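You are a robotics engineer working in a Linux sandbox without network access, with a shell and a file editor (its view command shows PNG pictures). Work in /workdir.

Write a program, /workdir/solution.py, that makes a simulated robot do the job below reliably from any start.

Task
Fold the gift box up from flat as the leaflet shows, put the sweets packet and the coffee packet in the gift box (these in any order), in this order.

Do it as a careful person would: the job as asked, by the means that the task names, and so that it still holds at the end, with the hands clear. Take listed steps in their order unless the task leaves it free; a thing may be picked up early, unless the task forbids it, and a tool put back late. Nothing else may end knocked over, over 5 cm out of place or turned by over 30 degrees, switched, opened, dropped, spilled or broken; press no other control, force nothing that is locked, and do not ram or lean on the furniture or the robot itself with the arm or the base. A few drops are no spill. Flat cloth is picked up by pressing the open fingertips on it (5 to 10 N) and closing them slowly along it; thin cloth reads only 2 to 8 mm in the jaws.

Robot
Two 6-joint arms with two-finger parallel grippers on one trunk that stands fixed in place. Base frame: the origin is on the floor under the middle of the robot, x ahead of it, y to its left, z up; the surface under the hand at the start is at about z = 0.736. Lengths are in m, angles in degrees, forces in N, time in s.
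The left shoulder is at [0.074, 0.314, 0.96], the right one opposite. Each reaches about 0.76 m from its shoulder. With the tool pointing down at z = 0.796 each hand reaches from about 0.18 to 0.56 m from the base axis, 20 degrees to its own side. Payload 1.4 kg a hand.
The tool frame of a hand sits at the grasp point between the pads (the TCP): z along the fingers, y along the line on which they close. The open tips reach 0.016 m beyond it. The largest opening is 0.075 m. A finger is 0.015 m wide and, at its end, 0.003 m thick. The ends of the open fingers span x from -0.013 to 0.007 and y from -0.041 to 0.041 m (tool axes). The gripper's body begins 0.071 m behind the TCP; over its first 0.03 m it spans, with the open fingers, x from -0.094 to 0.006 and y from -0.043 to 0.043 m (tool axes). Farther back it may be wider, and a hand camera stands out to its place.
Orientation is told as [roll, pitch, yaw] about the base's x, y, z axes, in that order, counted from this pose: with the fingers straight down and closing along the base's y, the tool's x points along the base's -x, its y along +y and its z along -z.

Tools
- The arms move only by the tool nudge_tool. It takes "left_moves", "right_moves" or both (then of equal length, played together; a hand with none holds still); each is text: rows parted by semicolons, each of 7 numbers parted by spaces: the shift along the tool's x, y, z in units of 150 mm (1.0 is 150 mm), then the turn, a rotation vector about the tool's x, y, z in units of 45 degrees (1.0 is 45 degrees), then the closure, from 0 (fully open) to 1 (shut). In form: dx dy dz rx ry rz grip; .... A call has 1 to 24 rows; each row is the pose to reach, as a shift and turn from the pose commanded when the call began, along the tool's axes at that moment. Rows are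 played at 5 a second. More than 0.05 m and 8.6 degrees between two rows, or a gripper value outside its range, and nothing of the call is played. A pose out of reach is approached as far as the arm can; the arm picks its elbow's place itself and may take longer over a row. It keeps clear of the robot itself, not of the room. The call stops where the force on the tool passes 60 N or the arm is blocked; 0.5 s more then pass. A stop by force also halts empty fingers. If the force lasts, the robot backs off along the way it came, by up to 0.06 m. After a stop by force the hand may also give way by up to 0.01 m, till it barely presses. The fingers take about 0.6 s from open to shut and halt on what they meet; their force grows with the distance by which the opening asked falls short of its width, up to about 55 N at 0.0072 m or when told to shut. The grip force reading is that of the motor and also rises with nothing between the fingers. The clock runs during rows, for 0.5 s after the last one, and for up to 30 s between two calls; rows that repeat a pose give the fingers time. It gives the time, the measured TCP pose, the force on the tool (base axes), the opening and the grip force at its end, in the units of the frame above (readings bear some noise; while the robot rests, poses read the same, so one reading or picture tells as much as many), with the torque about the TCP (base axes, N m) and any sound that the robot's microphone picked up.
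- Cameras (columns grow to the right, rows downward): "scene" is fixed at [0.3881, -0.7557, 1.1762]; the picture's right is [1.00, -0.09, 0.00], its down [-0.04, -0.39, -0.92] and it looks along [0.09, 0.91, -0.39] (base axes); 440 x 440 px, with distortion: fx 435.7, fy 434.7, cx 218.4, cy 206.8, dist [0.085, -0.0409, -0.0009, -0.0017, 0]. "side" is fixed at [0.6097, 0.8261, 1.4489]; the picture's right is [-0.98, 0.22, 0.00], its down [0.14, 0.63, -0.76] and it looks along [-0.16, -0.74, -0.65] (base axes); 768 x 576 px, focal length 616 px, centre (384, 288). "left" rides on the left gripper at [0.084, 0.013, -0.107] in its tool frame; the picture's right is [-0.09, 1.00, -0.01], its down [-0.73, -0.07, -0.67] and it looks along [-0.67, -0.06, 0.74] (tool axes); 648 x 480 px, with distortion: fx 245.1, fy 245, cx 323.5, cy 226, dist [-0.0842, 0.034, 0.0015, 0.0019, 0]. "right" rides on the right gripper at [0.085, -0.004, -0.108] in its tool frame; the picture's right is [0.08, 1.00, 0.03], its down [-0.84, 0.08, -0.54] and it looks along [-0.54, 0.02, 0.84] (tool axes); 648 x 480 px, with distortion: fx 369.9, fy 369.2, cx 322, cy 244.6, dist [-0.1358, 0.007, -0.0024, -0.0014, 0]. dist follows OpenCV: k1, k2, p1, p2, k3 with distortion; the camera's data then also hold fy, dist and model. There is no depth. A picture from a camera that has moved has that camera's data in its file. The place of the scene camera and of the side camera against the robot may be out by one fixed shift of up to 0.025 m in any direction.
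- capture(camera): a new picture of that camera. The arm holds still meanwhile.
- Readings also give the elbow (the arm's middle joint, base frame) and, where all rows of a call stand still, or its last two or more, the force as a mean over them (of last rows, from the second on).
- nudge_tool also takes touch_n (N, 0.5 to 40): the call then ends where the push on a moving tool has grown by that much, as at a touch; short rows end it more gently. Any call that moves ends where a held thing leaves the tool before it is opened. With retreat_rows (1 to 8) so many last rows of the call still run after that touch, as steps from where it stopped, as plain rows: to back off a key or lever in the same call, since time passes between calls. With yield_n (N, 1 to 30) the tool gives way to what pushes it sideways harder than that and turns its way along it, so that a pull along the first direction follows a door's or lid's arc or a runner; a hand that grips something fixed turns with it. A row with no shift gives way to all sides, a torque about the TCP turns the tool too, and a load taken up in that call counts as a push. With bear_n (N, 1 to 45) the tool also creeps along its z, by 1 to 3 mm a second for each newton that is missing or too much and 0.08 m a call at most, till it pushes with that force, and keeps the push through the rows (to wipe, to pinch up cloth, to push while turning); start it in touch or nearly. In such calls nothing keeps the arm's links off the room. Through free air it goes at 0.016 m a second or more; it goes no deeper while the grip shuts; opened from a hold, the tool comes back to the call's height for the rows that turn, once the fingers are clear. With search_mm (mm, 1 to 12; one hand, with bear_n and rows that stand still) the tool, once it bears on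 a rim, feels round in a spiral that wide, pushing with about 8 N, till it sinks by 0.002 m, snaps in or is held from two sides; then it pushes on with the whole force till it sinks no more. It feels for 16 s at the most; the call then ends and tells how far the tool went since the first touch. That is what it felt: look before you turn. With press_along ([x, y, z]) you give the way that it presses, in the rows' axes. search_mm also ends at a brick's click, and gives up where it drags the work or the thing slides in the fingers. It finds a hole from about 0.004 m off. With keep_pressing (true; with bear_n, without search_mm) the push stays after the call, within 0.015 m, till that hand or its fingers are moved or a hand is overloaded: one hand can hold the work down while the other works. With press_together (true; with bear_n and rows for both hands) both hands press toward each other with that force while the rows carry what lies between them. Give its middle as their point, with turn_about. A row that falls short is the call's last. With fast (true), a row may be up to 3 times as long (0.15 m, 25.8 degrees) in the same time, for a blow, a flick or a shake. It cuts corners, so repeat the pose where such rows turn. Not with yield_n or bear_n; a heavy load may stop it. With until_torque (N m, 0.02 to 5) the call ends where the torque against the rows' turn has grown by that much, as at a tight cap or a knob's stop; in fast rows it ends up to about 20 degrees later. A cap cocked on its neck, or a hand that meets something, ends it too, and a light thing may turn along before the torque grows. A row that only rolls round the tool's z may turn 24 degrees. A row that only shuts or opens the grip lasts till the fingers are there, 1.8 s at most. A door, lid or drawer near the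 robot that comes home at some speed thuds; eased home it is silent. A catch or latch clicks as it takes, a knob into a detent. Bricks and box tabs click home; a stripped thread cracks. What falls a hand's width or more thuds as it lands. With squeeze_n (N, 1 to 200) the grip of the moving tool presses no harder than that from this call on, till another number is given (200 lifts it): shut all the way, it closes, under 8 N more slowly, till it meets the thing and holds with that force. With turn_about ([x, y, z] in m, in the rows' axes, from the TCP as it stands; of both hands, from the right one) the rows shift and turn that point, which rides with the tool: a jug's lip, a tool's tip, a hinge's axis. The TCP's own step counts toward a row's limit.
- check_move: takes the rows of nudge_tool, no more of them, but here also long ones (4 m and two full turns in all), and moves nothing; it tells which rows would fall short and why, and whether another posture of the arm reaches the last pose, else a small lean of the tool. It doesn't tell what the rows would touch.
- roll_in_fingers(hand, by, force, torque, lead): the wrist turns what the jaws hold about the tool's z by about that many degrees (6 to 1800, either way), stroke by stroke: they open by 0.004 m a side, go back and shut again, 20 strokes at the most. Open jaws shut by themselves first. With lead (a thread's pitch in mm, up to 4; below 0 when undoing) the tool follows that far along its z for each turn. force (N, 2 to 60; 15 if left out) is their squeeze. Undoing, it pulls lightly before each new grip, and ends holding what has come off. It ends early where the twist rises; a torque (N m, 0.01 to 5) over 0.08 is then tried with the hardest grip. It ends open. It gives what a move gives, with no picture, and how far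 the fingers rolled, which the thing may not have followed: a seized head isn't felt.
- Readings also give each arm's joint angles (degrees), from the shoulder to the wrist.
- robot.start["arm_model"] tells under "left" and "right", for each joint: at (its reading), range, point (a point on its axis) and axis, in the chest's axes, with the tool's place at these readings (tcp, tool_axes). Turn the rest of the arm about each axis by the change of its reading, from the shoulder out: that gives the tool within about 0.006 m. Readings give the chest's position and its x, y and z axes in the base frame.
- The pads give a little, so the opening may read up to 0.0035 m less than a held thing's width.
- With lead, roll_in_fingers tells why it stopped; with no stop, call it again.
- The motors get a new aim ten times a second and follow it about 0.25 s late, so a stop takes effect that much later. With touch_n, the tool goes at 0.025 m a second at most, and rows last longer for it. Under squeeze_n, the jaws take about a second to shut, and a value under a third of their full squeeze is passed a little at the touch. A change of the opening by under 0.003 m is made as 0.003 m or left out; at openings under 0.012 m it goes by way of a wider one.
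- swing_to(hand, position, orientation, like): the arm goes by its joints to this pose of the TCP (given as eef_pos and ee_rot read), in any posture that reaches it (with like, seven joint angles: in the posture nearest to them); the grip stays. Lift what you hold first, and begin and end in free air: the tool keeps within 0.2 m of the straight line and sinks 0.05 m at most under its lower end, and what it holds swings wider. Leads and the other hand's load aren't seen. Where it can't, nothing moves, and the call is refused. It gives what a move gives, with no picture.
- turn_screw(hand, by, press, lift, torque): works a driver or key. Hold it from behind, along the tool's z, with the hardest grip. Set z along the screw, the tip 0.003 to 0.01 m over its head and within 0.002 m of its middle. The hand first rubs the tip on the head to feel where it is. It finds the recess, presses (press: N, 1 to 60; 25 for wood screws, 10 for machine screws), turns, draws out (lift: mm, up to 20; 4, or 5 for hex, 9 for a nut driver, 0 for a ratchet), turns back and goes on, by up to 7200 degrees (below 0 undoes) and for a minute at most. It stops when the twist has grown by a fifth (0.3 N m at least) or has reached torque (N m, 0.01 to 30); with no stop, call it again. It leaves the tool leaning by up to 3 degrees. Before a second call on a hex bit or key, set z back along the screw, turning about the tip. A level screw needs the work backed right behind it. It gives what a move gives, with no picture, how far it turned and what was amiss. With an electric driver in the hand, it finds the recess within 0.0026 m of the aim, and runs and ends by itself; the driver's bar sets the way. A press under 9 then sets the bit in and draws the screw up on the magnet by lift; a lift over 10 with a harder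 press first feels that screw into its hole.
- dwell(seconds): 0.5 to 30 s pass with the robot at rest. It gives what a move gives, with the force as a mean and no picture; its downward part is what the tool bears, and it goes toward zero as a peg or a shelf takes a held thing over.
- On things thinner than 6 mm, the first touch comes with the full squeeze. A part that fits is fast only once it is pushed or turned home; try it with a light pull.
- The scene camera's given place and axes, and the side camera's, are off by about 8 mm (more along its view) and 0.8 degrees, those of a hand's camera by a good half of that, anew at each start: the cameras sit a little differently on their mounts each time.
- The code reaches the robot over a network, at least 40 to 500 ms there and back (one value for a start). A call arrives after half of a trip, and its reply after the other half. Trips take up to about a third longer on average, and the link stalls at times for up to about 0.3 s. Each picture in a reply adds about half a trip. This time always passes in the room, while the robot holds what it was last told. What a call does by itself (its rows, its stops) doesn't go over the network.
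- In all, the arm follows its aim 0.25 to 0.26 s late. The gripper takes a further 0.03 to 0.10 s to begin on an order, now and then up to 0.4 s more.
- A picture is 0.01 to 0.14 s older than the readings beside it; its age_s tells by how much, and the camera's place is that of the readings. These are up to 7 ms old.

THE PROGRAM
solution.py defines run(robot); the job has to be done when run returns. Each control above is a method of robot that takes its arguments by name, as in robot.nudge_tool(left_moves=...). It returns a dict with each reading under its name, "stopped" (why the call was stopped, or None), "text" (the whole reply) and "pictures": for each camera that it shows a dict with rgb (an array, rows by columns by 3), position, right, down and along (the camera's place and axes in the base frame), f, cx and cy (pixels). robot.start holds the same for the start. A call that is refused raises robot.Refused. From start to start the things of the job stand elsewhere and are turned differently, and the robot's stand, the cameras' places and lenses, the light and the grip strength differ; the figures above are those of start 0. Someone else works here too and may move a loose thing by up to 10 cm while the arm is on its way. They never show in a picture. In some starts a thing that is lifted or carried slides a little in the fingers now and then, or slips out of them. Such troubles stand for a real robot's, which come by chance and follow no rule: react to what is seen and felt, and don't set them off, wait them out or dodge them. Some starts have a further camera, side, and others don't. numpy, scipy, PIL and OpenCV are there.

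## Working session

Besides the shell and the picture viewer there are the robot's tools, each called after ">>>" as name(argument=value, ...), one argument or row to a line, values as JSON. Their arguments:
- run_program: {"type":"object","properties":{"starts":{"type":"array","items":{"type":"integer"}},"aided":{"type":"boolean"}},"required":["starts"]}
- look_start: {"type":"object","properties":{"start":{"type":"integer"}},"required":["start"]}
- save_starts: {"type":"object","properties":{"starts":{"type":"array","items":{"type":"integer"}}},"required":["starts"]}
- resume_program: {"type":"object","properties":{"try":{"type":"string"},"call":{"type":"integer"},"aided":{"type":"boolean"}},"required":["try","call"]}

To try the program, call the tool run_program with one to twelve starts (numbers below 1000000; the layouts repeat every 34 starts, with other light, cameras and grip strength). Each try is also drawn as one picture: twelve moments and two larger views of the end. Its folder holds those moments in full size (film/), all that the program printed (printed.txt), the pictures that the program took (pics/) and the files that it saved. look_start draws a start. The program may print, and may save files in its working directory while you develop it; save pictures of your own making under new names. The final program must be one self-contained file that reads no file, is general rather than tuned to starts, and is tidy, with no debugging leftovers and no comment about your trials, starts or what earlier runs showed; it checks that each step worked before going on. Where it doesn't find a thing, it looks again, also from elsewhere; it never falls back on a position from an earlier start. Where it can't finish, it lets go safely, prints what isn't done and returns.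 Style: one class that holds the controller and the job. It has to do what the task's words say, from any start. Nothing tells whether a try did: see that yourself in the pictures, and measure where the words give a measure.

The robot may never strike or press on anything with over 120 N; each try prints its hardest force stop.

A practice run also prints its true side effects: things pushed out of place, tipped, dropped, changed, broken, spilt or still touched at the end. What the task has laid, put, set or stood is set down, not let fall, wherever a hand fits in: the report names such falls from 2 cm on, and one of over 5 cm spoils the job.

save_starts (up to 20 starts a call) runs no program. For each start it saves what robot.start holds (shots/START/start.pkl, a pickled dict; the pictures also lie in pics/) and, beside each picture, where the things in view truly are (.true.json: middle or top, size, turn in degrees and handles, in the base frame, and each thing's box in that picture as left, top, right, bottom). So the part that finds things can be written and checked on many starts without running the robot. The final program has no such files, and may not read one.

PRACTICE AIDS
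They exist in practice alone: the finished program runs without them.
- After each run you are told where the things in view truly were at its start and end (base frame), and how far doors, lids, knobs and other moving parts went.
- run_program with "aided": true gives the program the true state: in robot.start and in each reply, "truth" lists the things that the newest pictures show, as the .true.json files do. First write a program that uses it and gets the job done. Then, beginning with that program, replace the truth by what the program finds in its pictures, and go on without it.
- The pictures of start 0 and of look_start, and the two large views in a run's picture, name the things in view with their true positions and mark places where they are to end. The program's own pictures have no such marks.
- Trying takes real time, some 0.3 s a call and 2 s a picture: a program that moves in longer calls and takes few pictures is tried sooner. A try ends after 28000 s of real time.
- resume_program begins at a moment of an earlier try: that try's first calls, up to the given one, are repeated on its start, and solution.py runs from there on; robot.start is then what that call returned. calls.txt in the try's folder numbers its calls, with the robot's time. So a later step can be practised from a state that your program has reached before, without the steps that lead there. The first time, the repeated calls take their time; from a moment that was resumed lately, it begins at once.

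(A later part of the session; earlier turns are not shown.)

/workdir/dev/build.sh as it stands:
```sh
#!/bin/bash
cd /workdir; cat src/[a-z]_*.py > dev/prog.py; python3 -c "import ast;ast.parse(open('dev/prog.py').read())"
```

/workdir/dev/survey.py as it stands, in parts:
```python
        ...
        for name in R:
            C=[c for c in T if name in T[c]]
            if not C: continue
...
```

```bash
cd /workdir; cat src/d_setup.py
```

```text
    # ---------------------------------------------------------------- looking

    def free_sides(self):
        return [side for side in SIDES if not self.holder or self.holder[0] != side]

    def lookout(self, side, x, y, turn, distance=200):
        """The way point from which a hand's camera sees a spot of the table beside the fingers."""
        spot, in_view = np.array([x, y, self.table()]), np.array([47 - 0.36 * distance, 0, distance])
        return key(spot, self.leaning(side, turn, [spot], in_view), OPEN, point=in_view)

    def withdraw(self, goals):
        """Takes the hands up and to places in free air, and mends aims that have gone astray."""
        for side in goals:
            if carry(self.aim(side).pose, TIP)[2] < self.table() + 70:
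                self.rise(side, 90)
        self.travel(goals)
        for side, goal in goals.items():
            if length(self.lag(side)) > 13:
                self.synchronise(side)
                self.move(side, goal, hold=1)

    def stand_aside(self, side):
        self.withdraw({side: self.lookout(side, 390, side * 260, across(side))})

    def take_views(self, turn=across, ahead=0, apart=110, distance=200):
        """Brings the free hands' cameras to bear on the box and takes pictures with all cameras."""
        x, y = np.clip(self.place()[:2], (340, -120), (470, 120))
        self.withdraw({side: self.lookout(side, x + ahead, y + side * apart, turn(side), distance)
                       for side in self.free_sides()})
        self.views = [self.capture(name) for name in self.fixed_cameras + self.free_sides()]

    def look(self, **viewpoint):
        """Brings the estimate of the box up to date; failing that, searches more widely from elsewhere."""
        self.take_views(**viewpoint)
        if self.fit_box(0.68):
            return
        for ahead, enough in ((-40, 0.62), (40, 0.5)):
            self.take_views(lambda side: across(side, 10) if self.holder else facing(0, 10), ahead, 150)
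            if self.fit_box(enough) if self.holder else self.fit_box(enough, 240, 88):
                return
            for crease in set(CREASES) - set(sum(self.doubts, ())):
                if self.angle(*crease) > 3:
                    self.doubt([crease], [self.angle(*crease)], range(0, 120, 4))
        raise RuntimeError("the box is not to be seen")

    def glance(self):
        """Checks, with the hands where they are, that the box still stands in its place."""
        self.views = [self.capture(name) for name in (*self.fixed_cameras, *SIDES)]
        self.fit_box(0.55)

    def fit_box(self, enough, *search, **options):
        """Fits the estimate to the newest views, and takes that back if too few rims bear it out."""
        before = self.state.copy(), self.covariance.copy(), self.doubts
        if self.locate_box(*search, **options) > enough:
            if self.holder:
                self.anchor = (self.place() - carry(self.tool(self.holder[0]), TIP))[:2]
            return True
        self.state, self.covariance, self.doubts = before
        return False

    def calibrate(self):
        """Finds the blank, and learns from it how the cameras and the joint readings are off."""
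        for side in SIDES:
            self.synchronise(side)
        self.assume("box", (420, 0, 0), (100, 100, 30))
        self.views = [self.view(name, self.robot.start["pictures"][name]) for name in self.fixed_cameras]
        for ahead, apart in ((0, 130), (-60, 200), (60, 200)):
            self.state[SLOT["box"]] = self.match_box(self.views, 260, 90)[0]
            self.take_views(lambda side: facing(0, 10), ahead, apart)
            if self.fit_box(0.55, aligning=True):
                break
        else:
            raise RuntimeError("the flat box is not to be seen")
        self.look(turn=lambda side: facing(-side * 45, 28), ahead=50, apart=70, distance=130)
        self.look(turn=lambda side: rot(-side * 30 * X) @ facing(0), ahead=-40, apart=110, distance=140)
        self.look(turn=lambda side: facing(-side * 60), apart=130, distance=110)

    def find_packet(self, name, afresh=False):
        """Finds a packet in the newest views, or else by looking over the table, where fewer views will do."""
        lookouts = ((None, None, 0.28), (430, 290, 0.24), (300, 250, 0.2), (520, 200, 0.17), (220, 340, 0.12),
                    (400, 200, 0.12))
        for x, y, enough in lookouts[afresh:]:
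            if x:
                turn = facing(0, self.grasp_pitch(x) - 10)
                self.withdraw({side: self.lookout(side, x, side * y, turn) for side in SIDES})
                self.views = [self.capture(camera) for camera in (*self.fixed_cameras, *SIDES)]
            places = [self.locate_packet(name, self.views, (440, side * 290, 0), 310) for side in SIDES]
            place, score = max(places, key=lambda found: found[1])
            if score > enough * len(self.views):
                self.packets[name] = place
                return
        raise RuntimeError(f"the {name} packet is not to be seen")

    def seen_in_box(self, name):
        """Tells whether the hands' newest views show the top of a packet inside the folded box."""
        if len(self.locked) < 2:
            return False
        top = np.array(list(product((-0.5, 0.5), (-0.5, 0.5), [1]))) * PACKETS[name] + CARD * Z
        place, score = self.match([view for view in self.views if view.name in SIDES], name, [top],
                                  self.place(), 90, 90, cell=2)
        x, y, _ = carry(inverse(self.on_table(self.place())), place)
        self.note(f"inbox {name} {score:.2f} {x:.0f} {y:.0f}", LEFT)
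        if score < 0.5 or abs(x) > WALL_CREASE - 15 or abs(y) > END_CREASE - 20:
            return False
        self.packets[name] = place
        return True

    def look_round(self):
        """Brings the box and both packets up to date."""
        self.look()
        self.packed = set(filter(self.seen_in_box, PACKETS))
        for name in PACKETS:
            if name not in self.packed:
                self.find_packet(name)

    def note_table_edge(self):
        """Where no edge shows, the table reaches almost as near to the robot as the things that lie on it."""
        corners = carry(self.on_table(self.place()), np.vstack([panel.corners for panel in PANELS.values()]))
        resting = np.vstack([corners, *self.packets.values()])
        nearest = np.min(resting[:, 0] + 0.18 * np.abs(resting[:, 1]))
        clearness, x, slope = self.locate_table_edge(230, max(250, nearest + 80))
        self.table_edge = x + 60 * abs(slope) + 3 if clearness > 0.27 else nearest + 30

    # ---------------------------------------------------------------- making room

    def drag(self, side, start, end, press=0):
        """Brings the shut fingertips down at one place and draws them to another."""
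        turn = self.leaning(side, facing(-side * 60, 15), [start, start + 55 * Z, end])
        self.withdraw({side: key(end + 80 * Z, turn, 0)})
        self.move(side, key(start + 55 * Z, turn), free=True)
        self.move(side, key(start, turn), key(start, turn, force=-press * Z), key(end, turn, force=-press * Z),
                  step=10, hold=1)
        self.note("dragged", side)
        self.move(side, key(end - self.lag(side), turn), key(end + 10 * unit(start - end) + 20 * Z, turn))

    def shift_blank(self):
        """Slides the blank toward its station by a press on its middle or, if the fingers slip, by an edge."""
        before = self.place()
        side = LEFT if before[1] > 0 else RIGHT
        self.stand_aside(-side)
        goal = self.station(side * max(60, self.sideways()))
        start, end = (carry(self.on_table(place), CARD * Z) for place in (before, goal))
        self.drag(side, start, end + 30 * unit(end - start), press=10)
        self.state[SLOT["box"][:2]] = (before + goal)[:2] / 2
        self.look()
        if length(self.place() - before) < 15:
            behind = np.copysign(1, (start - end) @ rot(before[2] * Z) @ X)
            stroke = (behind * 85, side * 195, 0), (-behind * 15, side * 185, 0)
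            self.stand_aside(-side)
            self.drag(side, *carry(self.on_table(self.place()), stroke), press=6)
            self.look()

    def station(self, y=0, reserve=70):
        """The place at which the box is worked on: within easy reach, its floor on the table."""
        return np.array([np.clip(self.table_edge + reserve, 390, 380 + reserve), y, 0])

    def sideways(self):
        """The farther out the box has to stay, the nearer it is drawn to the hand that raises a wall."""
        return 50 + 1.7 * (self.station()[0] - 390)

    def clear_of_work(self):
        """How far to the side a packet must keep from the middle to be out of the hands' way."""
        return max(315, 255 + self.sideways())

    def in_the_way(self, name):
        corners = np.array(list(product((-0.5, 0.5), repeat=3))) * PACKETS[name]
        return np.abs(carry(self.on_table(self.packets[name]), corners)[:, 1]).min() < self.clear_of_work()

    def put_aside(self, name, side):
        """Sets the held packet down out of the hands' way and within easy reach."""
        start = self.packets[name]
        spot = np.array([max(390, self.table_edge + 130), side * (self.clear_of_work() + 53), 0])
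        corner = np.array([spot[0], *start[1:]] if start[0] > spot[0] else [start[0] + 25, spot[1], start[2]])
        self.bring(name, side, [(start, 10), (corner, 10), (spot, 10)])
        self.set_down(name, side, spot, 0)
        self.look_under_hand(name, side)

    # ---------------------------------------------------------------- the packets

    @staticmethod
    def grasp_pitch(x):
        """Close to the robot's stand, the hand has to lean the other way to keep its camera clear of it."""
        return np.interp(x, (215, 345), (-20, 20))

    def grasp(self, side, place):
        """A way point with the jaws astride a packet, if the hand reaches one; turns the place to match.

        A packet that lies partly under the robot's stand is taken by its outer end.
        """
        bearing = np.arctan2(*(place - self.arms[side].points[0])[1::-1]) / RAD
        place[2] = (place[2] - bearing + 90) % 180 - 90 + bearing
        outward = np.clip(218 - place[0], 0, 34) * cos(place[2])
        spot = carry(self.on_table(place), (outward, 0, 9))
        for pitch in self.grasp_pitch(place[0]) + (0, -10, -20, 10):
            way_point = key(spot, facing(place[2], pitch), OPEN)
            if self.reaches(side, way_point, raised(way_point, 80)):
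                return way_point
        return None

    @staticmethod
    def hovering(grasp, height):
        """A way point over a grasp, far enough out for the hand's camera to see past the robot's stand."""
        return changed(grasp, pose=pose((max(0, 250 - grasp.pose[0, 3]), 0, height)) @ grasp.pose)

    def pull_nearer(self, name, side):
        """Hooks the shut fingers behind a packet and draws it toward the shoulder."""
        place = self.packets[name]
        way = (self.arms[side].points[0] - place) * (1, 1, 0)
        depth = np.abs(rot(-place[2] * Z) @ unit(way)) @ PACKETS[name] / 2
        behind = np.r_[place[:2], self.table() + 14] - unit(way) * (depth + 18)
        self.drag(side, behind, behind + unit(way) * (length(way) - 420))

    def look_under_hand(self, name, side):
        """Finds a packet anew with the camera of the hand over it; tells how far it was from its place."""
        self.state[SLOT["play", side]] = 0
        before = self.packets[name]
        self.packets[name], score = self.locate_packet(name, [self.capture(side)], before, 40)
        if score < 0.35:
            self.find_packet(name, afresh=True)
            return np.inf
        return length((self.packets[name] - before)[:2])

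    def close_gently(self, name, side):
        """Shuts the jaws on a packet until they hold it firmly enough, or it begins to give.

        Even a small order moves them by a whole stride, which can crush a light carton. So they
        feel their way: they open again after each such stride, and end a millimetre narrower each time.
        """
        narrowest, reopening, stride, touch = 1.12 * PACKETS[name][1], 2 * JAW_STRIDE - 1, JAW_STRIDE, 0
        for _ in range(300):
            before = self.width(side)
            if before < narrowest + 1.5 or abs(stride) < 0.2:
                change = max(JAW_STRIDE, round(narrowest + reopening - before))
            else:
                change = -np.clip(before - narrowest - 0.9, 1.1, JAW_STRIDE)
            if all(self.creep_jaws(side, before + change) > (1 if touch else 2) for _ in range(2)):
                touch = max(touch, self.width(side))
                if self.squeeze(side) > self.firmness[name] or self.width(side) < touch - 1.2:
                    return
            elif self.width(side) < touch - 1.2:
                touch = 0
            self.note("stride", side)
            narrowest, stride = min(narrowest, self.width(side)), before - self.width(side)
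            if change < -1.9:
                reopening = JAW_STRIDE if stride > JAW_STRIDE + 0.5 else 2 * JAW_STRIDE - 1
            if narrowest < 0.8 * min(PACKETS[name]):
                break
        raise RuntimeError(f"the {name} packet is not in the jaws")

    def pick_up(self, name):
        """Takes hold of a packet, and tells with which hand."""
        for looks in range(7):
            side = LEFT if self.packets[name][1] > 0 else RIGHT
            grasp = self.grasp(side, self.packets[name])
            self.stand_aside(-side)
            if not grasp:
                if looks:
                    self.pull_nearer(name, side)
                self.find_packet(name, afresh=True)
                continue
            self.withdraw({side: self.lookout(side, 400, self.packets[name][1], facing(0, 10))})
            self.travel({side: self.hovering(grasp, 65)})
            if self.look_under_hand(name, side) < 15 and self.grasp(side, self.packets[name]):
                break
        else:
            raise RuntimeError(f"the {name} packet cannot be reached")
        grasp = self.grasp(side, self.packets[name])
        self.travel({side: raised(grasp, 55)})
        self.move(side, raised(grasp, 36), free=True)
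        self.move(side, raised(grasp, 10), step=8, hold=1)
        self.note('lowered', side)
        if self.lag(side)[2] < -7:
            raise RuntimeError(f"a finger came down on the {name} packet")
        self.move(side, grasp, step=8)
        self.close_gently(name, side)
        self.note("gripped", side)
        self.carried = inverse(self.on_table(self.packets[name])) @ grasp.pose
        return side

    def bring(self, name, side, stops, **options):
        """Carries the held packet through places, each at its height over the table."""
        self.move(side, *(self.aim(side, pose=pose(height * Z) @ self.on_table(place) @ self.carried)
                          for place, height in stops), **options)
        self.packets[name] = np.array(stops[-1][0], float)
        self.note("brought", side)
        if self.squeeze(side) < 0.8:
            self.firmness[name] = FIRMER_GRIP
            raise RuntimeError(f"the {name} packet has slipped out")

    def set_down(self, name, side, place, height):
        """Lowers the held packet and lets go of it; if it has tipped in the jaws, it is first rocked flat."""
        self.bring(name, side, [(place, height - 4)], step=5, hold=1)
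        if self.lag(side)[2] < -11:
            along = 14 * rot(place[2] * Z) @ X
            self.bring(name, side, [(place + way * along, height - 4) for way in (1, -1, 1, 0)], step=5, hold=1)
        self.note("set down", side)
        self.carried = None
        self.grip(side, min(OPEN, self.width(side) + 16))
        self.rise(side, 75)
        self.grip(side, OPEN)

    def pack(self, name):
        """Lays a packet across the free half of the box, or aside if the hand leans too far to fit in."""
        side = half = self.pick_up(name)
        if self.grasp_pitch(self.packets[name][0]) < 10:
            self.put_aside(name, side)
            return
        for other in self.packed:
            half = -np.sign(carry(inverse(self.on_table(self.place())), self.packets[other])[1])

        def along_box(y):
            return np.r_[carry(self.on_table(self.place()), y * Y)[:2], self.place()[2]]

        self.glance()
        beside, clear = along_box(side * 190), WALL_HEIGHT + 32
        self.bring(name, side, [(np.r_[beside[0], self.packets[name][1:]], 10), (beside, 10), (beside, clear)])
        self.bring(name, side, [(along_box(half * 45), clear)], free=True)
        self.glance()
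        self.bring(name, side, [(along_box(half * 45), clear), (along_box(half * 45), 12)], step=12)
        self.set_down(name, side, along_box(half * 45), CARD)
        self.look_round()
```

```bash
cd /workdir; cat src/e_fold.py src/f_job.py
```

```text
    # ---------------------------------------------------------------- the long walls

    def at(self, place, turn, opening=None, force=(0, 0, 0), point=TIP):
        """A way point given in the box frame."""
        box = self.on_table(self.place())
        return key(carry(box, place), box[:3, :3] @ turn, opening, box[:3, :3] @ force, point)

    def prying(self, side, wall, roll, width=68, effort=0):
        """A way point with one fingertip on the floor and the other rolled up with the wall's edge."""
        return self.at((wall * (WALL_CREASE + WALL_HEIGHT - width), side * 45, CARD),
                       rot(-wall * roll * Y) @ across(side, 0), 45, (-wall * 14 * effort, 0, -36 - 20 * effort),
                       fingertip(-side * wall, width))

    def land_beside_edge(self, side, wall, margin, tilt):
        """Sets one fingertip on the table against a flat wall's edge, and then the other on the floor."""
        edge = WALL_CREASE + WALL_HEIGHT * cos(self.angle("wall", wall))

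        def beside(gap, lean, push, press):
            return self.at((wall * (edge + gap), side * 45, 0), rot(wall * lean * Y) @ across(side, 0), OPEN,
                           (-wall * push, 0, -press), fingertip(side * wall, OPEN))

        landed = beside(margin, 6, 0, 3)
        self.travel({side: raised(landed, 70)})
        self.move(side, raised(landed, 10), step=10, free=True)
        self.move(side, landed, beside(-3, 6, 2, 3), step=4, hold=1)
        self.note("slid", side)
        self.move(side, changed(beside(0, tilt, 0, 35), point=TIP), step=4, force_step=6, hold=1)
        self.note("tilt", side)

    def break_crease(self, side, wall):
        """Lifts a flat wall a little: one finger pins the floor, the other bears on the edge and rolls up."""
        margin, tilt, effort = PRIES[sum(self.slips.values()) % len(PRIES)]
        before = self.angle("wall", wall)
        self.slips[side] += 1
        self.land_beside_edge(side, wall, margin, tilt)
        self.doubt([("wall", wall)], [15], range(0, 60, 2))
        self.move(side, self.aim(side, opening=45), hold=3, squeeze_n=16)
        self.note("pre", side)
        rolls = [self.prying(side, wall, roll, self.width(side), effort)
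                 for roll in np.r_[0:10:2, np.linspace(10, 30, int(8 + 18 * effort))]]
        self.move(side, *rolls[:3], force_step=6)
        self.note("sq", side)
        self.move(side, *rolls[3:], hold=15, squeeze_n=19 + 6 * effort)
        self.note("roll", side)
        self.move(side, changed(self.prying(side, wall, 16, self.width(side)), force=-15 * Z), force_step=6)
        self.grip(side, OPEN)
        self.move(side, raised(self.aim(side), 3), force_step=8)
        self.look()
        if self.angle("wall", wall) > before + 3:
            self.slips[side] -= 1

    @staticmethod
    def wall_span(angle, depth):
        """The opening at which the jaws just hold a wall; below 82 degrees it lies slantwise in them."""
        slant = np.maximum(0, 82 - angle)
        return CARD / cos(slant) + depth * tan(slant)

    def astride(self, side, wall, angle, depth=26, slack=(0, 0), lowest=None, press=0):
        """A way point with the jaws round a wall's edge: shut, or with slack outside and inside it."""
        lean = rot(wall * (90 - max(angle, 82)) * Y)
        turn = lean @ across(side)
        width = min(OPEN, self.wall_span(angle, depth) + sum(slack))
        crease = wall * WALL_CREASE, side * 60, CARD / 2
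        edge = crease + rot(wall * (90 - angle) * Y) @ (wall * CARD / 2, 0, WALL_HEIGHT)
        place = edge + lean @ (wall * (slack[0] - width / 2), 0, -depth)
        if lowest is not None:
            place += lean[:, 2] * (lowest - place[2] + np.abs(turn[2, :2]) @ (6, width / 2 + 3.3)) / lean[2, 2]
        return self.at(place, turn, width if any(slack) else 0, -press * Z)

    def wedge_up(self, side, wall):
        """Shuts the jaws on a slanting wall, which sets it upright, and creases it beyond that."""
        angle = self.angle("wall", wall)
        depth = min(30, WALL_HEIGHT * sin(angle) - 2)
        around = self.astride(side, wall, angle, depth, (12, 15), lowest=1)
        self.travel({side: raised(around, 70)})
        self.doubt([("wall", wall)], [60], range(0, 110, 3))
        self.move(side, raised(around, 9), step=12, free=True)
        self.move(side, around, self.astride(side, wall, angle, depth, (-4, 28), lowest=1), step=5, hold=2)
        self.note("down", side)
        self.state[SLOT["box"]] -= 3 * wall * rot(self.place()[2] * Z) @ X
        self.move(side, self.astride(side, wall, angle, depth, lowest=1), hold=4, squeeze_n=30)
        self.note("sq", side)
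        angles = np.arange(angle, 82, 0.25)
        rows = np.cumsum(np.maximum(-np.gradient(self.wall_span(angles, depth)) / 2, 0.25 / 4))
        self.move(side, *(self.astride(side, wall, passed, depth)
                          for passed in np.interp(np.arange(1, rows[-1] + 1), rows, angles)), hold=2)
        self.note("up", side)
        self.move(side, *(self.astride(side, wall, passed, depth, press=5) for passed in np.linspace(82, 114, 7)),
                  hold=14, squeeze_n=60)
        self.note("114", side)
        if not 1 < self.width(side) < 8:
            self.slips[side] += 1
            raise RuntimeError("the wall has slipped out of the jaws")
        self.move(side, *(self.astride(side, wall, passed, depth) for passed in np.linspace(110, 88, 5)))
        for_other_wall = self.station(side * self.sideways(), 105 if wall == FAR else 70)
        self.draw_box(side, wall, self.station() if self.stands(-wall) else for_other_wall, depth)
        self.note("drawn", side)
        self.grip(side, 40)
        self.look()

    def draw_box(self, side, wall, goal, depth=26):
        """Draws the box to a place by the wall in the jaws; it is turned near the robot."""
        start = self.place()
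        turning = abs(sin(start[2]))
        midway = goal[0] - 30 * turning, goal[1] + (side * 100 - goal[1]) * turning, start[2]
        path = []
        for place in np.linspace(midway, goal, 2 + int(abs(start[2]) / 8)):
            self.state[SLOT["box"]] = place
            path.append(self.astride(side, wall, 88, depth))
        self.move(side, *path, step=15)

    def stands(self, wall):
        return self.angle("wall", wall) > 42

    def turn_frame_round(self):
        """The blank is the same from both ends, so its frame may be taken either way round."""
        self.state[SLOT["box"][2]] -= np.copysign(180, self.place()[2])
        for wall, angle in [(wall, self.angle("wall", -wall)) for wall in WALLS]:
            self.assume(("wall", wall), angle, 1)

    def strain(self, side, wall):
        """How awkward it is for a hand to raise a wall where the blank lies now."""
        ends = [self.prying(side, wall, roll) for roll in (-6, 32)]
        ends += [self.astride(side, wall, angle, 14) for angle in (15, 118)]
        if self.stands(wall) or not self.reaches(side, *ends):
            return np.inf
        spot = ends[0].pose[:2, 3]
        stretch = abs(length(spot - self.arms[side].points[0, :2]) - 380)
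        too_near = max(0, max(290, self.table_edge + 10 + 0.18 * abs(spot[1])) - spot[0])
        begun = self.angle("wall", wall) > 6
        return stretch + 4 * too_near + 1.5 * abs(self.place()[2]) + 45 * self.slips[side] - 200 * begun

    def raise_wall(self):
        """Takes the handiest of the long walls a step further."""
        options = []
        for turned in (True, False):
            self.turn_frame_round()
            options += [(self.strain(side, wall), turned, side, wall) for side, wall in product(SIDES, WALLS)]
        strain, turned, side, wall = min(options)
        if np.isinf(strain) or self.place()[0] < min(self.table_edge + 40, self.station()[0] - 25):
            self.shift_blank()
            return
        if turned:
            self.turn_frame_round()
        self.note(f"{WALL_NAME[wall]} {strain:.0f} {turned}", side)
        self.stand_aside(-side)
        if self.angle("wall", wall) < np.interp(sum(self.slips.values()), (1, 2, 16), (11, 18, 11)):
            self.break_crease(side, wall)
        else:
            self.wedge_up(side, wall)

    def hold(self, side, wall, y=0):
        """Has one hand hold the box down at its station by a wall, which it keeps upright."""
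        if self.holder != (side, wall):
            self.release()
            angle = self.angle("wall", wall)
            around = self.astride(side, wall, angle, slack=(14, 18))
            self.travel({side: raised(around, 55)})
            self.doubt([("wall", wall)], [88], range(30, 120, 3))
            self.move(side, around, free=True)
            self.move(side, self.astride(side, wall, angle), hold=4, squeeze_n=50)
            self.move(side, *(self.astride(side, wall, passed) for passed in np.linspace(angle, 88, 8)))
            self.note("pinched", side)
            self.holder = side, wall
        elif length(self.place() - self.station(y)) < 15 and self.width(side) > 1:
            return
        if not 1 < self.width(side) < 8:
            raise RuntimeError("the wall is not in the jaws")
        self.draw_box(side, wall, self.station(y))
        self.move(side, self.astride(side, wall, 88, press=8), hold=1)
        self.look()

    def follow_holder(self):
        """The held box has moved as far as the hand that holds it."""
        self.state[SLOT["box"][:2]] = self.anchor + carry(self.tool(self.holder[0]), TIP)[:2]

    def push(self, side, *way_points, **options):
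        """Works on the held box, while the holding arm braces itself."""
        braced = self.aim(-side, force=-way_points[-1].force * (0.8, 0.8, 0) - 10 * Z)
        self.move_both({side: way_points, -side: [self.aim(-side)] * (len(way_points) - 1) + [braced]}, **options)
        self.follow_holder()

    def release(self):
        if self.holder:
            self.hold(*self.holder)
            (side, wall), self.holder = self.holder, None
            self.doubt([("wall", wall)], [80], range(30, 120, 3))
            self.move(side, self.aim(side, opening=38, force=0 * Z), hold=2)
            self.look()

    def push_wall_over(self, wall):
        """Folds a wall far inward, so that it springs back no farther than upright."""
        self.hold(RIGHT, -wall)

        def behind(angle, push=0, clear=0):
            x, z = (WALL_HEIGHT * cos(angle) + 7, 44) if angle < 90 else (47 * cos(angle), 47 * sin(angle))
            force = push * np.array([-wall * sin(angle), 0, cos(angle)])
            return self.at((wall * (WALL_CREASE + x + clear), 50, CARD + z), across(LEFT), 0, force)

        start = self.angle("wall", wall)
        self.travel({LEFT: raised(behind(start, clear=12), 50)})
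        self.doubt([("wall", wall)], [86], range(30, 120, 3))
        for side in SIDES:
            self.doubt([("ear", wall, side)], [-10], range(-51, 6, 3))
        self.move(LEFT, behind(start, clear=12), free=True)
        self.push(LEFT, behind(start), behind(95, 3), step=6)
        for push in np.linspace(4, 18, 12):
            x, _, z = carry(inverse(self.on_table(self.place())) @ self.tool(LEFT), TIP)
            reached = np.arctan2(z - CARD, wall * x - WALL_CREASE) / RAD
            self.note(f"at{reached:.0f} f{push:.0f}", LEFT)
            if reached > (145 if start < 72 else 149):
                break
            self.push(LEFT, behind(max(reached + 8, 100), push), step=5, force_step=2)
        self.push(LEFT, self.aim(LEFT), hold=15)
        self.note("over", LEFT)
        self.push(LEFT, *(behind(angle, 1) for angle in np.linspace(140, 80, 6)), behind(80, clear=8))
        self.look()

    # ---------------------------------------------------------------- the ears and the ends

    def fold_ear(self, wall, side):
        """Pushes an ear far round, so that it springs back to stand across the box's end."""
        self.hold(-side, wall)
        lean = rot(wall * (90 - max(75, self.angle("wall", wall))) * Y)

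        def behind(angle):
            offset = lean @ rot(side * wall * angle * Z) @ (wall * (5 + 8 * abs(sin(angle))), side * 40, 38)
            return self.at((wall * WALL_CREASE, side * EAR_CREASE, CARD / 2) + offset, across(side, 22), 0)

        start = self.angle("ear", wall, side) - 25
        self.travel({side: raised(behind(start), 50)})
        self.doubt([("ear", wall, side)], [88], range(-51, 130, 3))
        self.move(side, behind(start), free=True)
        self.move(side, *(behind(angle) for angle in np.linspace(start, 155, 18)), hold=18)
        self.note("ear", side)
        self.move(side, *(behind(angle) for angle in range(145, 55, -15)))
        self.look()

    def at_end(self, side, out, height, lean, opening=0, force=(0, 0), finger=1):
        """A way point for the outer (1) or inner (-1) fingertip, the hand leaning out over the end."""
        return self.at((3 * max(0, lean - 45) - 8, side * out, height), rot(-side * lean * X) @ facing(0), opening,
                       (0, side * force[0], force[1]), fingertip(side * finger, opening))

    def doubt_end(self, side):
        shapes = (0, 0), (20, 25), (20, 55), (18, 82), (55, 10), (55, 35), (50, 60), (90, 5)
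        self.doubt([(part, side) for part in ("outer", "top", "inner")], (90, 75, 103),
                   [(outer, *shape) for outer in range(0, 71, 5) for shape in shapes] + [(85, 75, 103), (90, 75, 103)])

    def raise_end(self, side, bent):
        """Tips the box to get a finger under its end flap, and pushes the outer wall upright.

        A straight flap is first swung up by its end, until it stays raised enough to reach the outer wall.
        """
        held, under = self.aim(-side), 160 if bent else 215
        self.travel({side: self.at_end(side, 280, 90, 55)})
        self.move_both({-side: [raised(held, 35)], side: [self.at_end(side, 255, 12, 55)]}, free=True)
        self.follow_holder()
        self.move(side, self.at_end(side, under, 6, 55), step=12)
        self.move_both({-side: [held], side: [self.at_end(side, under - 10, 28, 55)]}, step=8)
        self.note("lift", side)
        if not bent:
            self.push(side, *(self.at_end(side, *spot, 55) for spot in ((185, 60), (152, 82), (128, 88))),
                      step=10, hold=10)
            self.note("swung", side)
            self.push(side, *(self.at_end(side, *spot, 55) for spot in ((165, 72), (195, 40), (160, 17))), step=12)
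            self.note("back", side)
        self.push(side, self.at_end(side, 146, 29, 55), self.at_end(side, 130, 41, 55),
                  self.at_end(side, END_CREASE, 44, 55, force=(-3, 0)), step=8, hold=15)
        self.note("upright", side)

    def rolling(self, side, bend):
        """A way point with one finger on the inner wall, bent over so far, and one backing the outer wall."""
        out = END_CREASE - END_TOP * sin(bend / 2) - 41 * sin(bend) + CARD * cos(bend)
        height = CARD / 2 + END_HEIGHT + END_TOP * cos(bend / 2) + 41 * cos(bend) + CARD * sin(bend)
        lean = np.interp(bend, (0, 90, 130), (45, 25, 0))
        return self.at_end(side, out, height, lean, (117 - out) / cos(lean),
                           (-2.5 * cos(bend), -2.5 * sin(bend)), finger=-1)

    def roll_end_over(self, side):
        """Stands the outer wall up and rolls the inner wall over the ears, also if it was bent before."""
        lying = self.angle("outer", side) < 25
        bent = self.angle("top", side) + self.angle("inner", side) > 60
        if lying:
            self.fold_ears(side)
        self.hold(-side, FAR, -side * 50)
        self.doubt_end(side)
        if bent and not lying:
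            self.travel({side: self.at_end(side, 185, 100, 45, 60)})
            self.move(side, self.at_end(side, 180, 22, 45, 60), free=True)
            ahead = self.at_end(side, 140, 28, 45, 60), self.at_end(side, 112, 40, 40, 60, (-2, 0))
        else:
            self.raise_end(side, bent)
            ahead = self.at_end(side, 118, 60, 50), self.at_end(side, 120, 97, 45)
        if not (bent and lying):
            self.push(side, *ahead, step=10)
            self.push(side, *(self.rolling(side, bend) for bend in np.arange(90 * bent, 136, 3.75)), hold=4)
            self.note("rolled", side)
            self.push(side, self.at_end(side, 114, 14, 0, 36, (0, -3)), step=4, hold=6)
            self.note("deep", side)
            self.seat_tabs(side)
        self.look()

    def seat_tabs(self, side):
        """Shuts the jaws slowly while they stroke down the double wall, so that its tabs catch in their slots."""
        def astride(height, opening, push=0):
            return self.at_end(side, 107 + opening / 2, height, 0, opening, (0, -push))

        self.move(side, *(self.at_end(side, 114, 12, 0, opening, (0, -2)) for opening in np.linspace(33, 13.2, 7)),
                  hold=2)
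        self.note("narrow", side)
        for delay in (2, 3, 1, 2):
            if self.clicks:
                break
            self.move(side, astride(26, 13.2, -4), step=8, hold=2)
            self.note("top", side)
            stroke = enumerate(np.linspace((24, -2), (10, 3), 5))
            self.move(side, *(astride(height, 13.2 if row < delay else 9.3, push) for row, (height, push) in stroke),
                      hold=3, squeeze_n=16)
            self.note("stroke", side)
            self.move(side, astride(14, 9.3), astride(14, 13.2), hold=2, squeeze_n=200)
        self.move(side, astride(14, 26), hold=2)

    def press_end_home(self, side):
        """Presses on a rolled end's top, the fingertips staggered across its inner edge, until the tabs click."""
        tops = [self.at((0, side * (END_CREASE - inset), END_HEIGHT + 4), facing(side * 35), 11) for inset in (8, 12)]
        self.withdraw({side: raised(tops[0], 25)})
        landed = False
        for top, press in zip(tops, (19, 15)):
            self.move(side, raised(top, 8), free=True)
            self.move(side, top, changed(top, force=-press * Z), force_step=2.5, hold=8)
            self.note("press", side)
            landed |= self.lag(side)[2] < 20
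            self.move(side, top, raised(top, 8), force_step=6)
        if landed and self.clicks:
            self.note_locked(side)
        else:
            self.doubt_end(side)
        self.look()

    def stays_rolled(self, side):
        return self.clicks or self.angle("outer", side) > 75

    def lock_end(self, side):
        self.achieve(f"rolling the {SIDE_NAME[side]} end over", lambda: self.stays_rolled(side),
                     lambda: self.roll_end_over(side), 6)
        self.hold(-side, FAR, -side * 50)
        self.press_end_home(side)
        if self.stays_rolled(side) and not self.clicks:
            self.withdraw({side: self.at_end(side, 122, 85, 0, 35)})
            self.doubt_end(side)
            self.move(side, self.at_end(side, 120, 20, 0, 35), step=8)
            self.seat_tabs(side)
            self.look()

    # ---------------------------------------------------------------- the job

    def let_go(self):
        """Opens both hands and takes them up and apart, whatever they were doing; a holding hand goes last."""
        order = sorted(SIDES, key=lambda side: side not in self.free_sides())
        self.holder = self.carried = None
        for side in order * 2:
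            tool = self.tool(side)
            tip, turn = carry(tool, TIP), tool[:3, :3]
            opening, missing = min(OPEN, self.width(side) + 24), self.table() + 95 - tip[2]
            above = tip + missing * Z
            if missing > 15:
                try:
                    self.move(side, key(tip, turn), *[key(tip, turn, opening)] * 4, key(above, turn),
                              key(above + 50 * side * Y * (side * tip[1] < 250), turn), step=15, squeeze_n=200)
                except RuntimeError as trouble:
                    print(f"While letting go: {trouble}")
        for side in SIDES:
            self.synchronise(side)
        for crease in filter(lambda name: name[0] in ("wall", "ear") and self.angle(*name) > 20, PANELS):
            self.doubt([crease], [self.angle(*crease)], range(0, 130, 3))

    def achieve(self, goal, done, action, tries=4):
        """Repeats an action until its goal is seen to be reached."""
        for _ in range(tries):
            if done():
                return
            try:
                action()
            except RuntimeError as trouble:
                print(f"Setback with {goal}: {trouble}")
                self.let_go()
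                self.look_round()
        if not done():
            raise RuntimeError(f"{goal} did not succeed")

    def prepare(self):
        self.calibrate()
        self.look_round()
        self.note_table_edge()

    def make_room(self):
        for name in PACKETS:
            self.achieve(f"putting the {name} aside", lambda: not self.in_the_way(name),
                         lambda: self.put_aside(name, self.pick_up(name)))
        self.look()

    def raise_walls(self):
        self.achieve("raising the long walls", lambda: all(map(self.stands, WALLS)), self.raise_wall, 30)
        self.achieve("creasing the near wall", lambda: self.angle("wall", NEAR) > 80, lambda: self.push_wall_over(NEAR))

    def fold_ears(self, *sides):
        for wall, side in ((FAR, LEFT), (NEAR, LEFT), (NEAR, RIGHT), (FAR, RIGHT)):
            if side in (sides or SIDES):
                self.achieve(f"folding the {WALL_NAME[wall]} {SIDE_NAME[side]} ear",
                             lambda: self.angle("ear", wall, side) > 72, lambda: self.fold_ear(wall, side))

    def fold_ends(self):
        for side in (RIGHT, LEFT):
            self.clicks = 0
            self.achieve(f"locking the {SIDE_NAME[side]} end", lambda: side in self.locked, lambda: self.lock_end(side))
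        self.release()

    def pack_packets(self):
        self.achieve("packing the packets", lambda: len(self.packed) == len(PACKETS),
                     lambda: self.pack(next(name for name in PACKETS if name not in self.packed)), 10)

    def work(self):
        steps = [self.prepare, self.make_room, self.raise_walls, self.fold_ears, self.fold_ends, self.pack_packets]
        try:
            while steps:
                steps[0]()
                steps.pop(0)
            print("The box is folded and both packets are in it.")
        except RuntimeError as trouble:
            self.let_go()
            print(f"Stopped: {trouble}. Not done: " + ", ".join(step.__name__.replace("_", " ") for step in steps))


def run(robot):
    GiftBoxPacker(robot).work()
```

```bash
cd /workdir; sed -i "s/C=\[c for c in T if name in T\[c\]\]/C=[c for c in T if 'box' in T[c].get(name,{})]/" dev/survey.py; dev/build.sh; time python3 dev/survey.py; cat tmp/c2.py; cat dev/pk.py; cat dev/sol_dev.py; cat dev/devrun.py
```

```text
import sys,glob,re,pickle; sys.path.insert(0,'/workdir/dev')
from pk import *
seen=set(); O={}
for d in sorted(glob.glob('/workdir/runs/*/look009.pkl'))[::-1]:
    run=d.split('/')[-2]
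    if run[:3] in('124','123'): continue
    for l in open(f'/workdir/runs/{run}/log.txt'):
        m=re.match(r'(find|under)(\d+) coffee \[(.*?)\] .*err\[(.*?)\]',l)
        if m and (run[4:],m[1]) not in seen:
            seen.add((run[4:],m[1])); true=np.array(eval(m[3]))-eval(m[4])
            try:
                R=[]
                for n in range(int(m[2])-(m[1]=='find'),int(m[2])+1):
                    s,V,D=load(run,n); p,sc=s.locate_packet('coffee',V,*D['args'][1]); R.append((round(sc/len(V),2),int(length((p-eval(m[3]))[:2])),int((p[2]-true[2]+90)%180-90)))
            except Exception as e: continue
            O[run[9:]+m[1][0]]=sorted(R)[::-1]
for n in range(15,26,2):
    s,V,D=load('124_start90',n); p,sc=s.locate_packet('coffee',V,*D['args'][1]); print(n,np.int32(p),round(sc/len(V),2),end='; ')
pickle.dump(O,open(sys.argv[1],'wb'))
F=[v for k,v in O.items() if k[-1]=='f']; U=[v for k,v in O.items() if k[-1]=='u']
print('\nfind',len(F),sorted(v[0] for v in F)[:5],'false',sorted(v[1][0] for v in F if v[1][1]>60)[-5:],'\nunder',len(U),sorted(v[0] for v in U)[:5],'shift',sorted(v[0][1] for v in U+F)[-6:],'yaw',sorted(abs(v[0][2]) for v in U)[-6:])
"""pk.py RUN N...: show packet looks"""
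import sys,pickle; sys.path.insert(0,'/workdir/dev')
from prog import *
def load(run,n):
    D=pickle.load(open(f'/workdir/runs/{run}/look{n:03d}.pkl','rb')); s=GiftBoxPacker.__new__(GiftBoxPacker); s.__dict__.update(D['snap']); V=[]
    for name,pic,arm in D['pics']:
        pic={**pic,'rgb':cv2.imdecode(pic['rgb'],-1)}; v=s.view(name,pic); v.rgb=pic['rgb']; V.append(v)
    return s,V,D
if __name__=='__main__':
    T=[]
    for a in sys.argv[1:]:
        run,n=a.split(':'); s,V,D=load(run,int(n)); name,args=D['args']; p,sc=s.locate_packet(name,V,*args); print(a,name,p.round(),round(sc/len(V),2))
        for v in V:
            im=v.rgb.copy(); m=np.uint8(v.colours[name]>0.5); im[cv2.morphologyEx(m,cv2.MORPH_GRADIENT,disc(1))>0]=(255,255,0); T.append(cv2.resize(im,(432,320)))
    T+=[T[0]*0]*(-len(T)%3); cv2.imwrite('/workdir/tmp/m.png',np.vstack([np.hstack(T[i:i+3]) for i in range(0,len(T),3)])[...,::-1])
import sys; sys.path.insert(0,'/workdir/dev')
from devrun import Dev
def run(robot):
    Dev(robot).work()
"""logging / resuming subclass"""
import sys,os,pickle,copy,time,glob,importlib,traceback,builtins
sys.path.insert(0,'/workdir/dev')
import prog
from prog import *
import cfg
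I=lambda v:str(np.round(v).astype(int).tolist()).replace(' ','')
ORDER=[('wall',-1),('wall',1)]+[c for s in SIDES for c in(('ear',-1,s),('ear',1,s),('outer',s),('top',s),('inner',s))]
def fmt(a):
    g=lambda i,j:','.join('-' if a.get(c) is None else f'{a[c]:.{cfg.DEC if c[0] in ("outer","top","inner") and a[c]>30 else 0}f}' for c in ORDER[i:j]).replace('-0','0')
    return f"W[{g(0,2)}] L[{g(2,4)}|{g(4,7)}] R[{g(7,9)}|{g(9,12)}]".replace('|0,0,0','').replace(' L[0,0]','').replace(' R[0,0]','')
class Spy:
    def __init__(s,robot,dev): s._r=robot; s._d=dev; s.start=robot.start; s.Refused=robot.Refused
    def __getattr__(s,n):
        def f(**k):
            r=getattr(s._r,n)(**k); s._d.heard(r); return r
        return f
class Dev(GiftBoxPacker):
    def __init__(s,robot):
        s.f=open('log.txt','a'); s.th={}; s.names={}; s.fresh=set(); s.stage=0; s.nlook=0; s.t0=time.time(); s.states=[]
        prog.print=lambda *a:s.log('PRINT',*a)
        if robot.start['time']>0.05:
            S=pickle.load(open('/workdir/tmp/state.pkl','rb')); s.carried=None; s.slips=dict.fromkeys(SIDES,0); s.__dict__.update(S); s.robot=Spy(robot,s); s.views=[]; s.log('resumed',S['reading']['time'],robot.start['time'])
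        else:
            super().__init__(Spy(robot,s))
        n=int(os.getcwd().rsplit('start',1)[1]) if 'start' in os.getcwd() else 0
        if cfg.NOSIDE(n): s.fixed_cameras=['scene']
        s.log('cams',s.fixed_cameras); s.heard(robot.start)
    def log(s,*a): print(*a,file=s.f); s.f.flush()
    def heard(s,r):
        if 'truth' in r:
            s.fresh={t['name'] for t in r['truth']}; s.th.update({t['name']:t for t in r['truth']})
        for l in r['text'].split('\n'):
            if not l.startswith(('left_','right_','chest','time','left joints','right joints','taken','stops so far')): s.log('   !!',l[:200])
    def true_place(s):
        t=s.th['gift box']; y0=s.place()[2]; y=t['yaw']-90; a,c='gift box left outer wall','gift box right outer wall'
        if a in s.fresh and c in s.fresh:
            d=np.array(s.th[a]['pivot'])-s.th[c]['pivot']; y=np.degrees(np.arctan2(d[1],d[0]))-90
        return np.array([t['centre'][0]*1e3,t['centre'][1]*1e3,(y-y0+90)%180-90+y0])
    def true_angles(s):
        B=inverse(s.on_table(s.true_place())); o={}
        for n,t in s.th.items():
            if 'now' not in t: continue
            if n in s.fresh:
                x,y=(int(v) for v in np.sign(carry(B,np.array(t['pivot'])*1e3)[:2]))
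                s.names[n]=('ear',x,y) if 'ear' in n else ('outer',y) if 'outer' in n else ('top',y) if 'top' in n else ('inner',y) if 'inner' in n else ('wall',x)
            if n in s.names: o[s.names[n]]=t['now']
        return o
    def note(s,tag,side):
        if tag=='stride':
            s.strides=getattr(s,'strides',[])+[f"{s.width(side):.1f}"+(f"@{s.squeeze(side):.1f}" if s.squeeze(side)>0.5 else '')]; return
        if tag=='gripped': s.log('ALL',*s.strides); s.log('STRIDES',len(s.strides),*s.strides[-7:],'W',[t['size'][1] for n,t in sorted(s.th.items()) if 'packet' in n]); s.strides=[]
        if tag in('tilt','pre'):
            force,torque=(s.read(side,n)@s.read_pose(side)[:3,:3] for n in('force','wrist_torque'))
            wall=np.sign(carry(inverse(s.on_table(s.place()))@s.tool(side),TIP)[0])
            tag+=f" c{side*wall*(1000*torque-np.cross(TIP,force))[0]/min(force[2],-10):.0f}"
        s.keep(tag,False); o=f"  {len(s.states)-1}[{tag}] {s.reading['time']:.0f}s "; B=s.on_table(s.place())
        if 'gift box' in s.th: o+=f"m{I(s.true_place()+s.err-s.place())}"+(f" tilt{s.th['gift box']['tilt']}" if s.th['gift box']['tilt'] else '')+' '+fmt(s.true_angles())
        s.log(o+f" |{SIDE_NAME[side][0]} {I(carry(inverse(B)@s.tool(side),s.arms[side].point))} lag{I(s.lag(side))} F{I(s.read(side,'force'))} w{s.width(side):.0f} g{s.read(side,'grasp_force'):.1f}")
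        if tag in cfg.SNAP: s.robot.capture(camera=s.fixed_cameras[-1])
    def view(s,name,picture):
        v=super().view(name,picture); v.pic={**picture,'rgb':cv2.imencode('.png',picture['rgb'])[1]}
        v.arm=copy.deepcopy(s.arms.get(name)); return v
    def snapshot(s):
        d={k:v for k,v in vars(s).items() if k not in('robot','f','views','states','t0','grasp','note')}; d['reading']={k:v for k,v in s.reading.items() if k!='pictures'}; return copy.deepcopy(d)
    def record(s,kind,views,args,snap):
        s.nlook+=1; pickle.dump(dict(kind=kind,snap=snap,args=args,pics=[(v.name,v.pic,v.arm) for v in views]),open(f'look{s.nlook:03d}.pkl','wb'))
    def locate_box(s,*a,**k):
        s.record('box',s.views,(a,k),s.snapshot()); q=super().locate_box(*a,**k); o=f"look{s.nlook} {s.reading['time']:.0f}s q{q:.2f} {I(s.place())} {fmt({c:s.angle(*c) for c in ORDER})}"
        if 'gift box' in s.th:
            s.err=s.place()-s.true_place(); T=s.true_angles(); o+=f" err{I(s.err)} z{s.table()-s.th['gift box']['foot_top_z'][0]*1e3:.0f}"
            if max([abs(s.angle(*c)-v) for c,v in T.items()]+[0])>4: o+=' TRUE '+fmt(T)
            if cfg.TRUTH:
                for c,v in T.items(): s.state[SLOT[c]]=v
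                q=1
        s.log(o); return q
    def perr(s,name):
        t=s.th.get(name+' packet')
        if not t: return ''
        d=s.packets[name]-[t['centre'][0]*1e3,t['centre'][1]*1e3,t['yaw']]; d[2]=(d[2]+90)%180-90; return f'err{I(d)}'+(f" tilt{t['tilt']}" if t['tilt'] else '')
    def locate_packet(s,name,views,*a):
        s.record('packet',views,(name,a),s.snapshot()); o=super().locate_packet(name,views,*a); s.scores=getattr(s,'scores',[])[-1:]+[round(o[1]/len(views),2)]; return o
    def find_packet(s,name,**k): super().find_packet(name,**k); s.log(f'find{s.nlook}',name,I(s.packets[name]),s.scores,s.perr(name))
    def look_under_hand(s,name,side):
        o=super().look_under_hand(name,side); s.log(f'under{s.nlook}',name,I(s.packets[name]),s.scores[-1],s.perr(name)); return o
    def note_table_edge(s): super().note_table_edge(); s.log('edge',round(s.table_edge),'offsets',*[s.offsets(h).round(1) for h in SIDES],*[I(s.state[SLOT['mount',h]][:3]) for h in SIDES])
    def keep(s,goal,say=True):
        f=open('states.pkl','ab'); pickle.dump(s.snapshot(),f); f.close(); s.states.append(goal)
        if say: s.log(f'== {len(s.states)-1} {goal}')
    def achieve(s,goal,done,action,*a):
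        def act():
            s.keep(goal)
            if s.states.count(goal)>(16 if 'rais' in goal else 4): raise KeyError('dev limit')
            action()
        return super().achieve(goal,done,act,*a)
    def work(s):
        names=['prepare','make_room','raise_walls','fold_ears','fold_ends','pack_packets']
        try:
            if cfg.EXP:
                import exp; getattr(exp,cfg.EXP)(s)
                if not cfg.GO_ON: return
            while s.stage<len(names):
                getattr(s,names[s.stage])(); s.stage+=1
                if names[s.stage-1]==cfg.STOP: s.keep('end'); break
            s.log('DONE')
        except RuntimeError as e: s.log('GAVE UP',e); s.let_go()
        except KeyError as e: s.log('GAVE UP',e)
        except Exception: s.log(traceback.format_exc()[-900:])
        s.log(f"time {s.reading['time']:.0f} real {time.time()-s.t0:.0f} cpu {time.process_time():.0f}")
real	0m10.106s
user	0m7.625s
sys	0m2.146s
```

View /workdir/tmp/m.png

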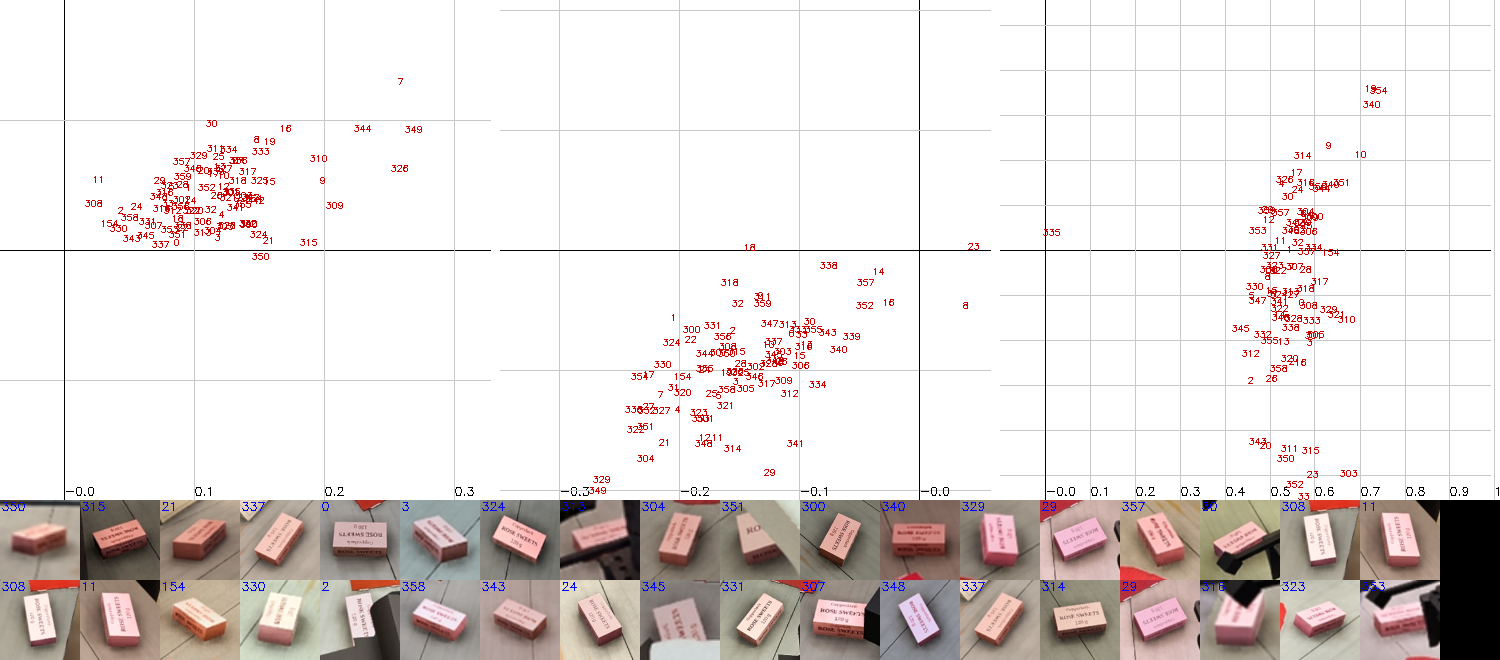

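```bash
cd /workdir; ls runs/128_start154 runs/128_start154/pics | head -150 | tr '\n' ' '; cat runs/128_start154/printed.txt; cat dev/pp.py; cat shots/154/pics/000_scene.true.json | head -c 900
```

```text
runs/128_start154: calls.txt film film.png pics printed.txt solution.py  runs/128_start154/pics: 000_left.json 000_left.png 000_right.json 000_right.png 000_scene.json 000_scene.png 000_side.json 000_side.png 005_scene.json 005_scene.png 006_side.json 006_side.png 007_left.json 007_left.png 008_right.json 008_right.png 010_scene.json 010_scene.png 011_side.json 011_side.png 012_left.json 012_left.png 013_right.json 013_right.png 015_scene.json 015_scene.png 016_side.json 016_side.png 017_left.json 017_left.png 018_right.json 018_right.png 020_scene.json 020_scene.png 021_side.json 021_side.png 022_left.json 022_left.png 023_right.json 023_right.png 025_scene.json 025_scene.png 026_side.json 026_side.png 027_left.json 027_left.png 028_right.json 028_right.png 031_scene.json 031_scene.png 032_side.json 032_side.png 033_left.json 033_left.png 034_right.json 034_right.png 036_scene.json 036_scene.png 037_side.json 037_side.png 038_left.json 038_left.png 039_right.json 039_right.png 041_scene.json 041_scene.png 042_side.json 042_side.png 043_left.json 043_left.png 044_right.json 044_right.png 046_scene.json 046_scene.png 047_side.json 047_side.png 048_left.json 048_left.png 049_right.json 049_right.png 051_scene.json 051_scene.png 052_side.json 052_side.png 053_left.json 053_left.png 054_right.json 054_right.png Stopped: the sweets packet is not to be seen. Not done: prepare, make room, raise walls, fold ears, fold ends, pack packets
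"""pp.py COLS RUN:n RUN:n ... montage of pics"""
import sys,cv2,glob,numpy as np
n=int(sys.argv[1]); T=[]
for a in sys.argv[2:]:
    run,k=a.split(':')
    for j in k.split(','):
        f=glob.glob(f'/workdir/runs/{run}/pics/{int(j):03d}_*.png')[0]; im=cv2.resize(cv2.imread(f),(1600//n,1200//n),interpolation=cv2.INTER_AREA); cv2.putText(im,f.split('/')[-1],(4,16),0,0.55,(0,255,255),2); T.append(im)
T+=[T[0]*0]*(-len(T)%n); cv2.imwrite('/workdir/tmp/m.png',np.vstack([np.hstack(T[i:i+n]) for i in range(0,len(T),n)]))
{"time_s": 0.0, "things": [{"name": "gift box", "centre": [0.383, -0.232, 0.746], "size": [0.216, 0.133, 0.003], "yaw": -107.0, "tilt": 0, "foot_top_z": [0.744, 0.747], "box": [161, 249, 230, 279]}, {"name": "sweets packet", "centre": [0.373, 0.129, 0.759], "size": [0.09, 0.048, 0.03], "yaw": 161.0, "tilt": 0, "foot_top_z": [0.744, 0.774], "box": [179, 307, 239, 343]}, {"name": "gift box inside", "top": [0.387, -0.234, 0.747], "size": [0.172, 0.106], "yaw": -107.0}, {"name": "coffee packet", "centre": [0.458, -0.465, 0.761], "size": [0.079, 0.045, 0.034], "yaw": -147.0, "tilt": 0, "foot_top_z": [0.744, 0.778], "box": [160, 228, 188, 244]}, {"name": "gift box left front ear", "centre": [0.333, -0.076, 0.746], "handles": [[0.344, -0.054, 0.746]], "moves": "turns", "axis": [0.96, -0.29, 0.0], "pivot": [0.322, -0.104, 0.746], "now": 0.0, "shut_open": [90.0, 0.0], "box": [210, 278, 238, 290]}
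```

```bash
cd /workdir; python3 dev/pp.py 4 128_start154:25,26,27,28,31,32,33,38,43,48,53,7
```

```text
(no output)
```

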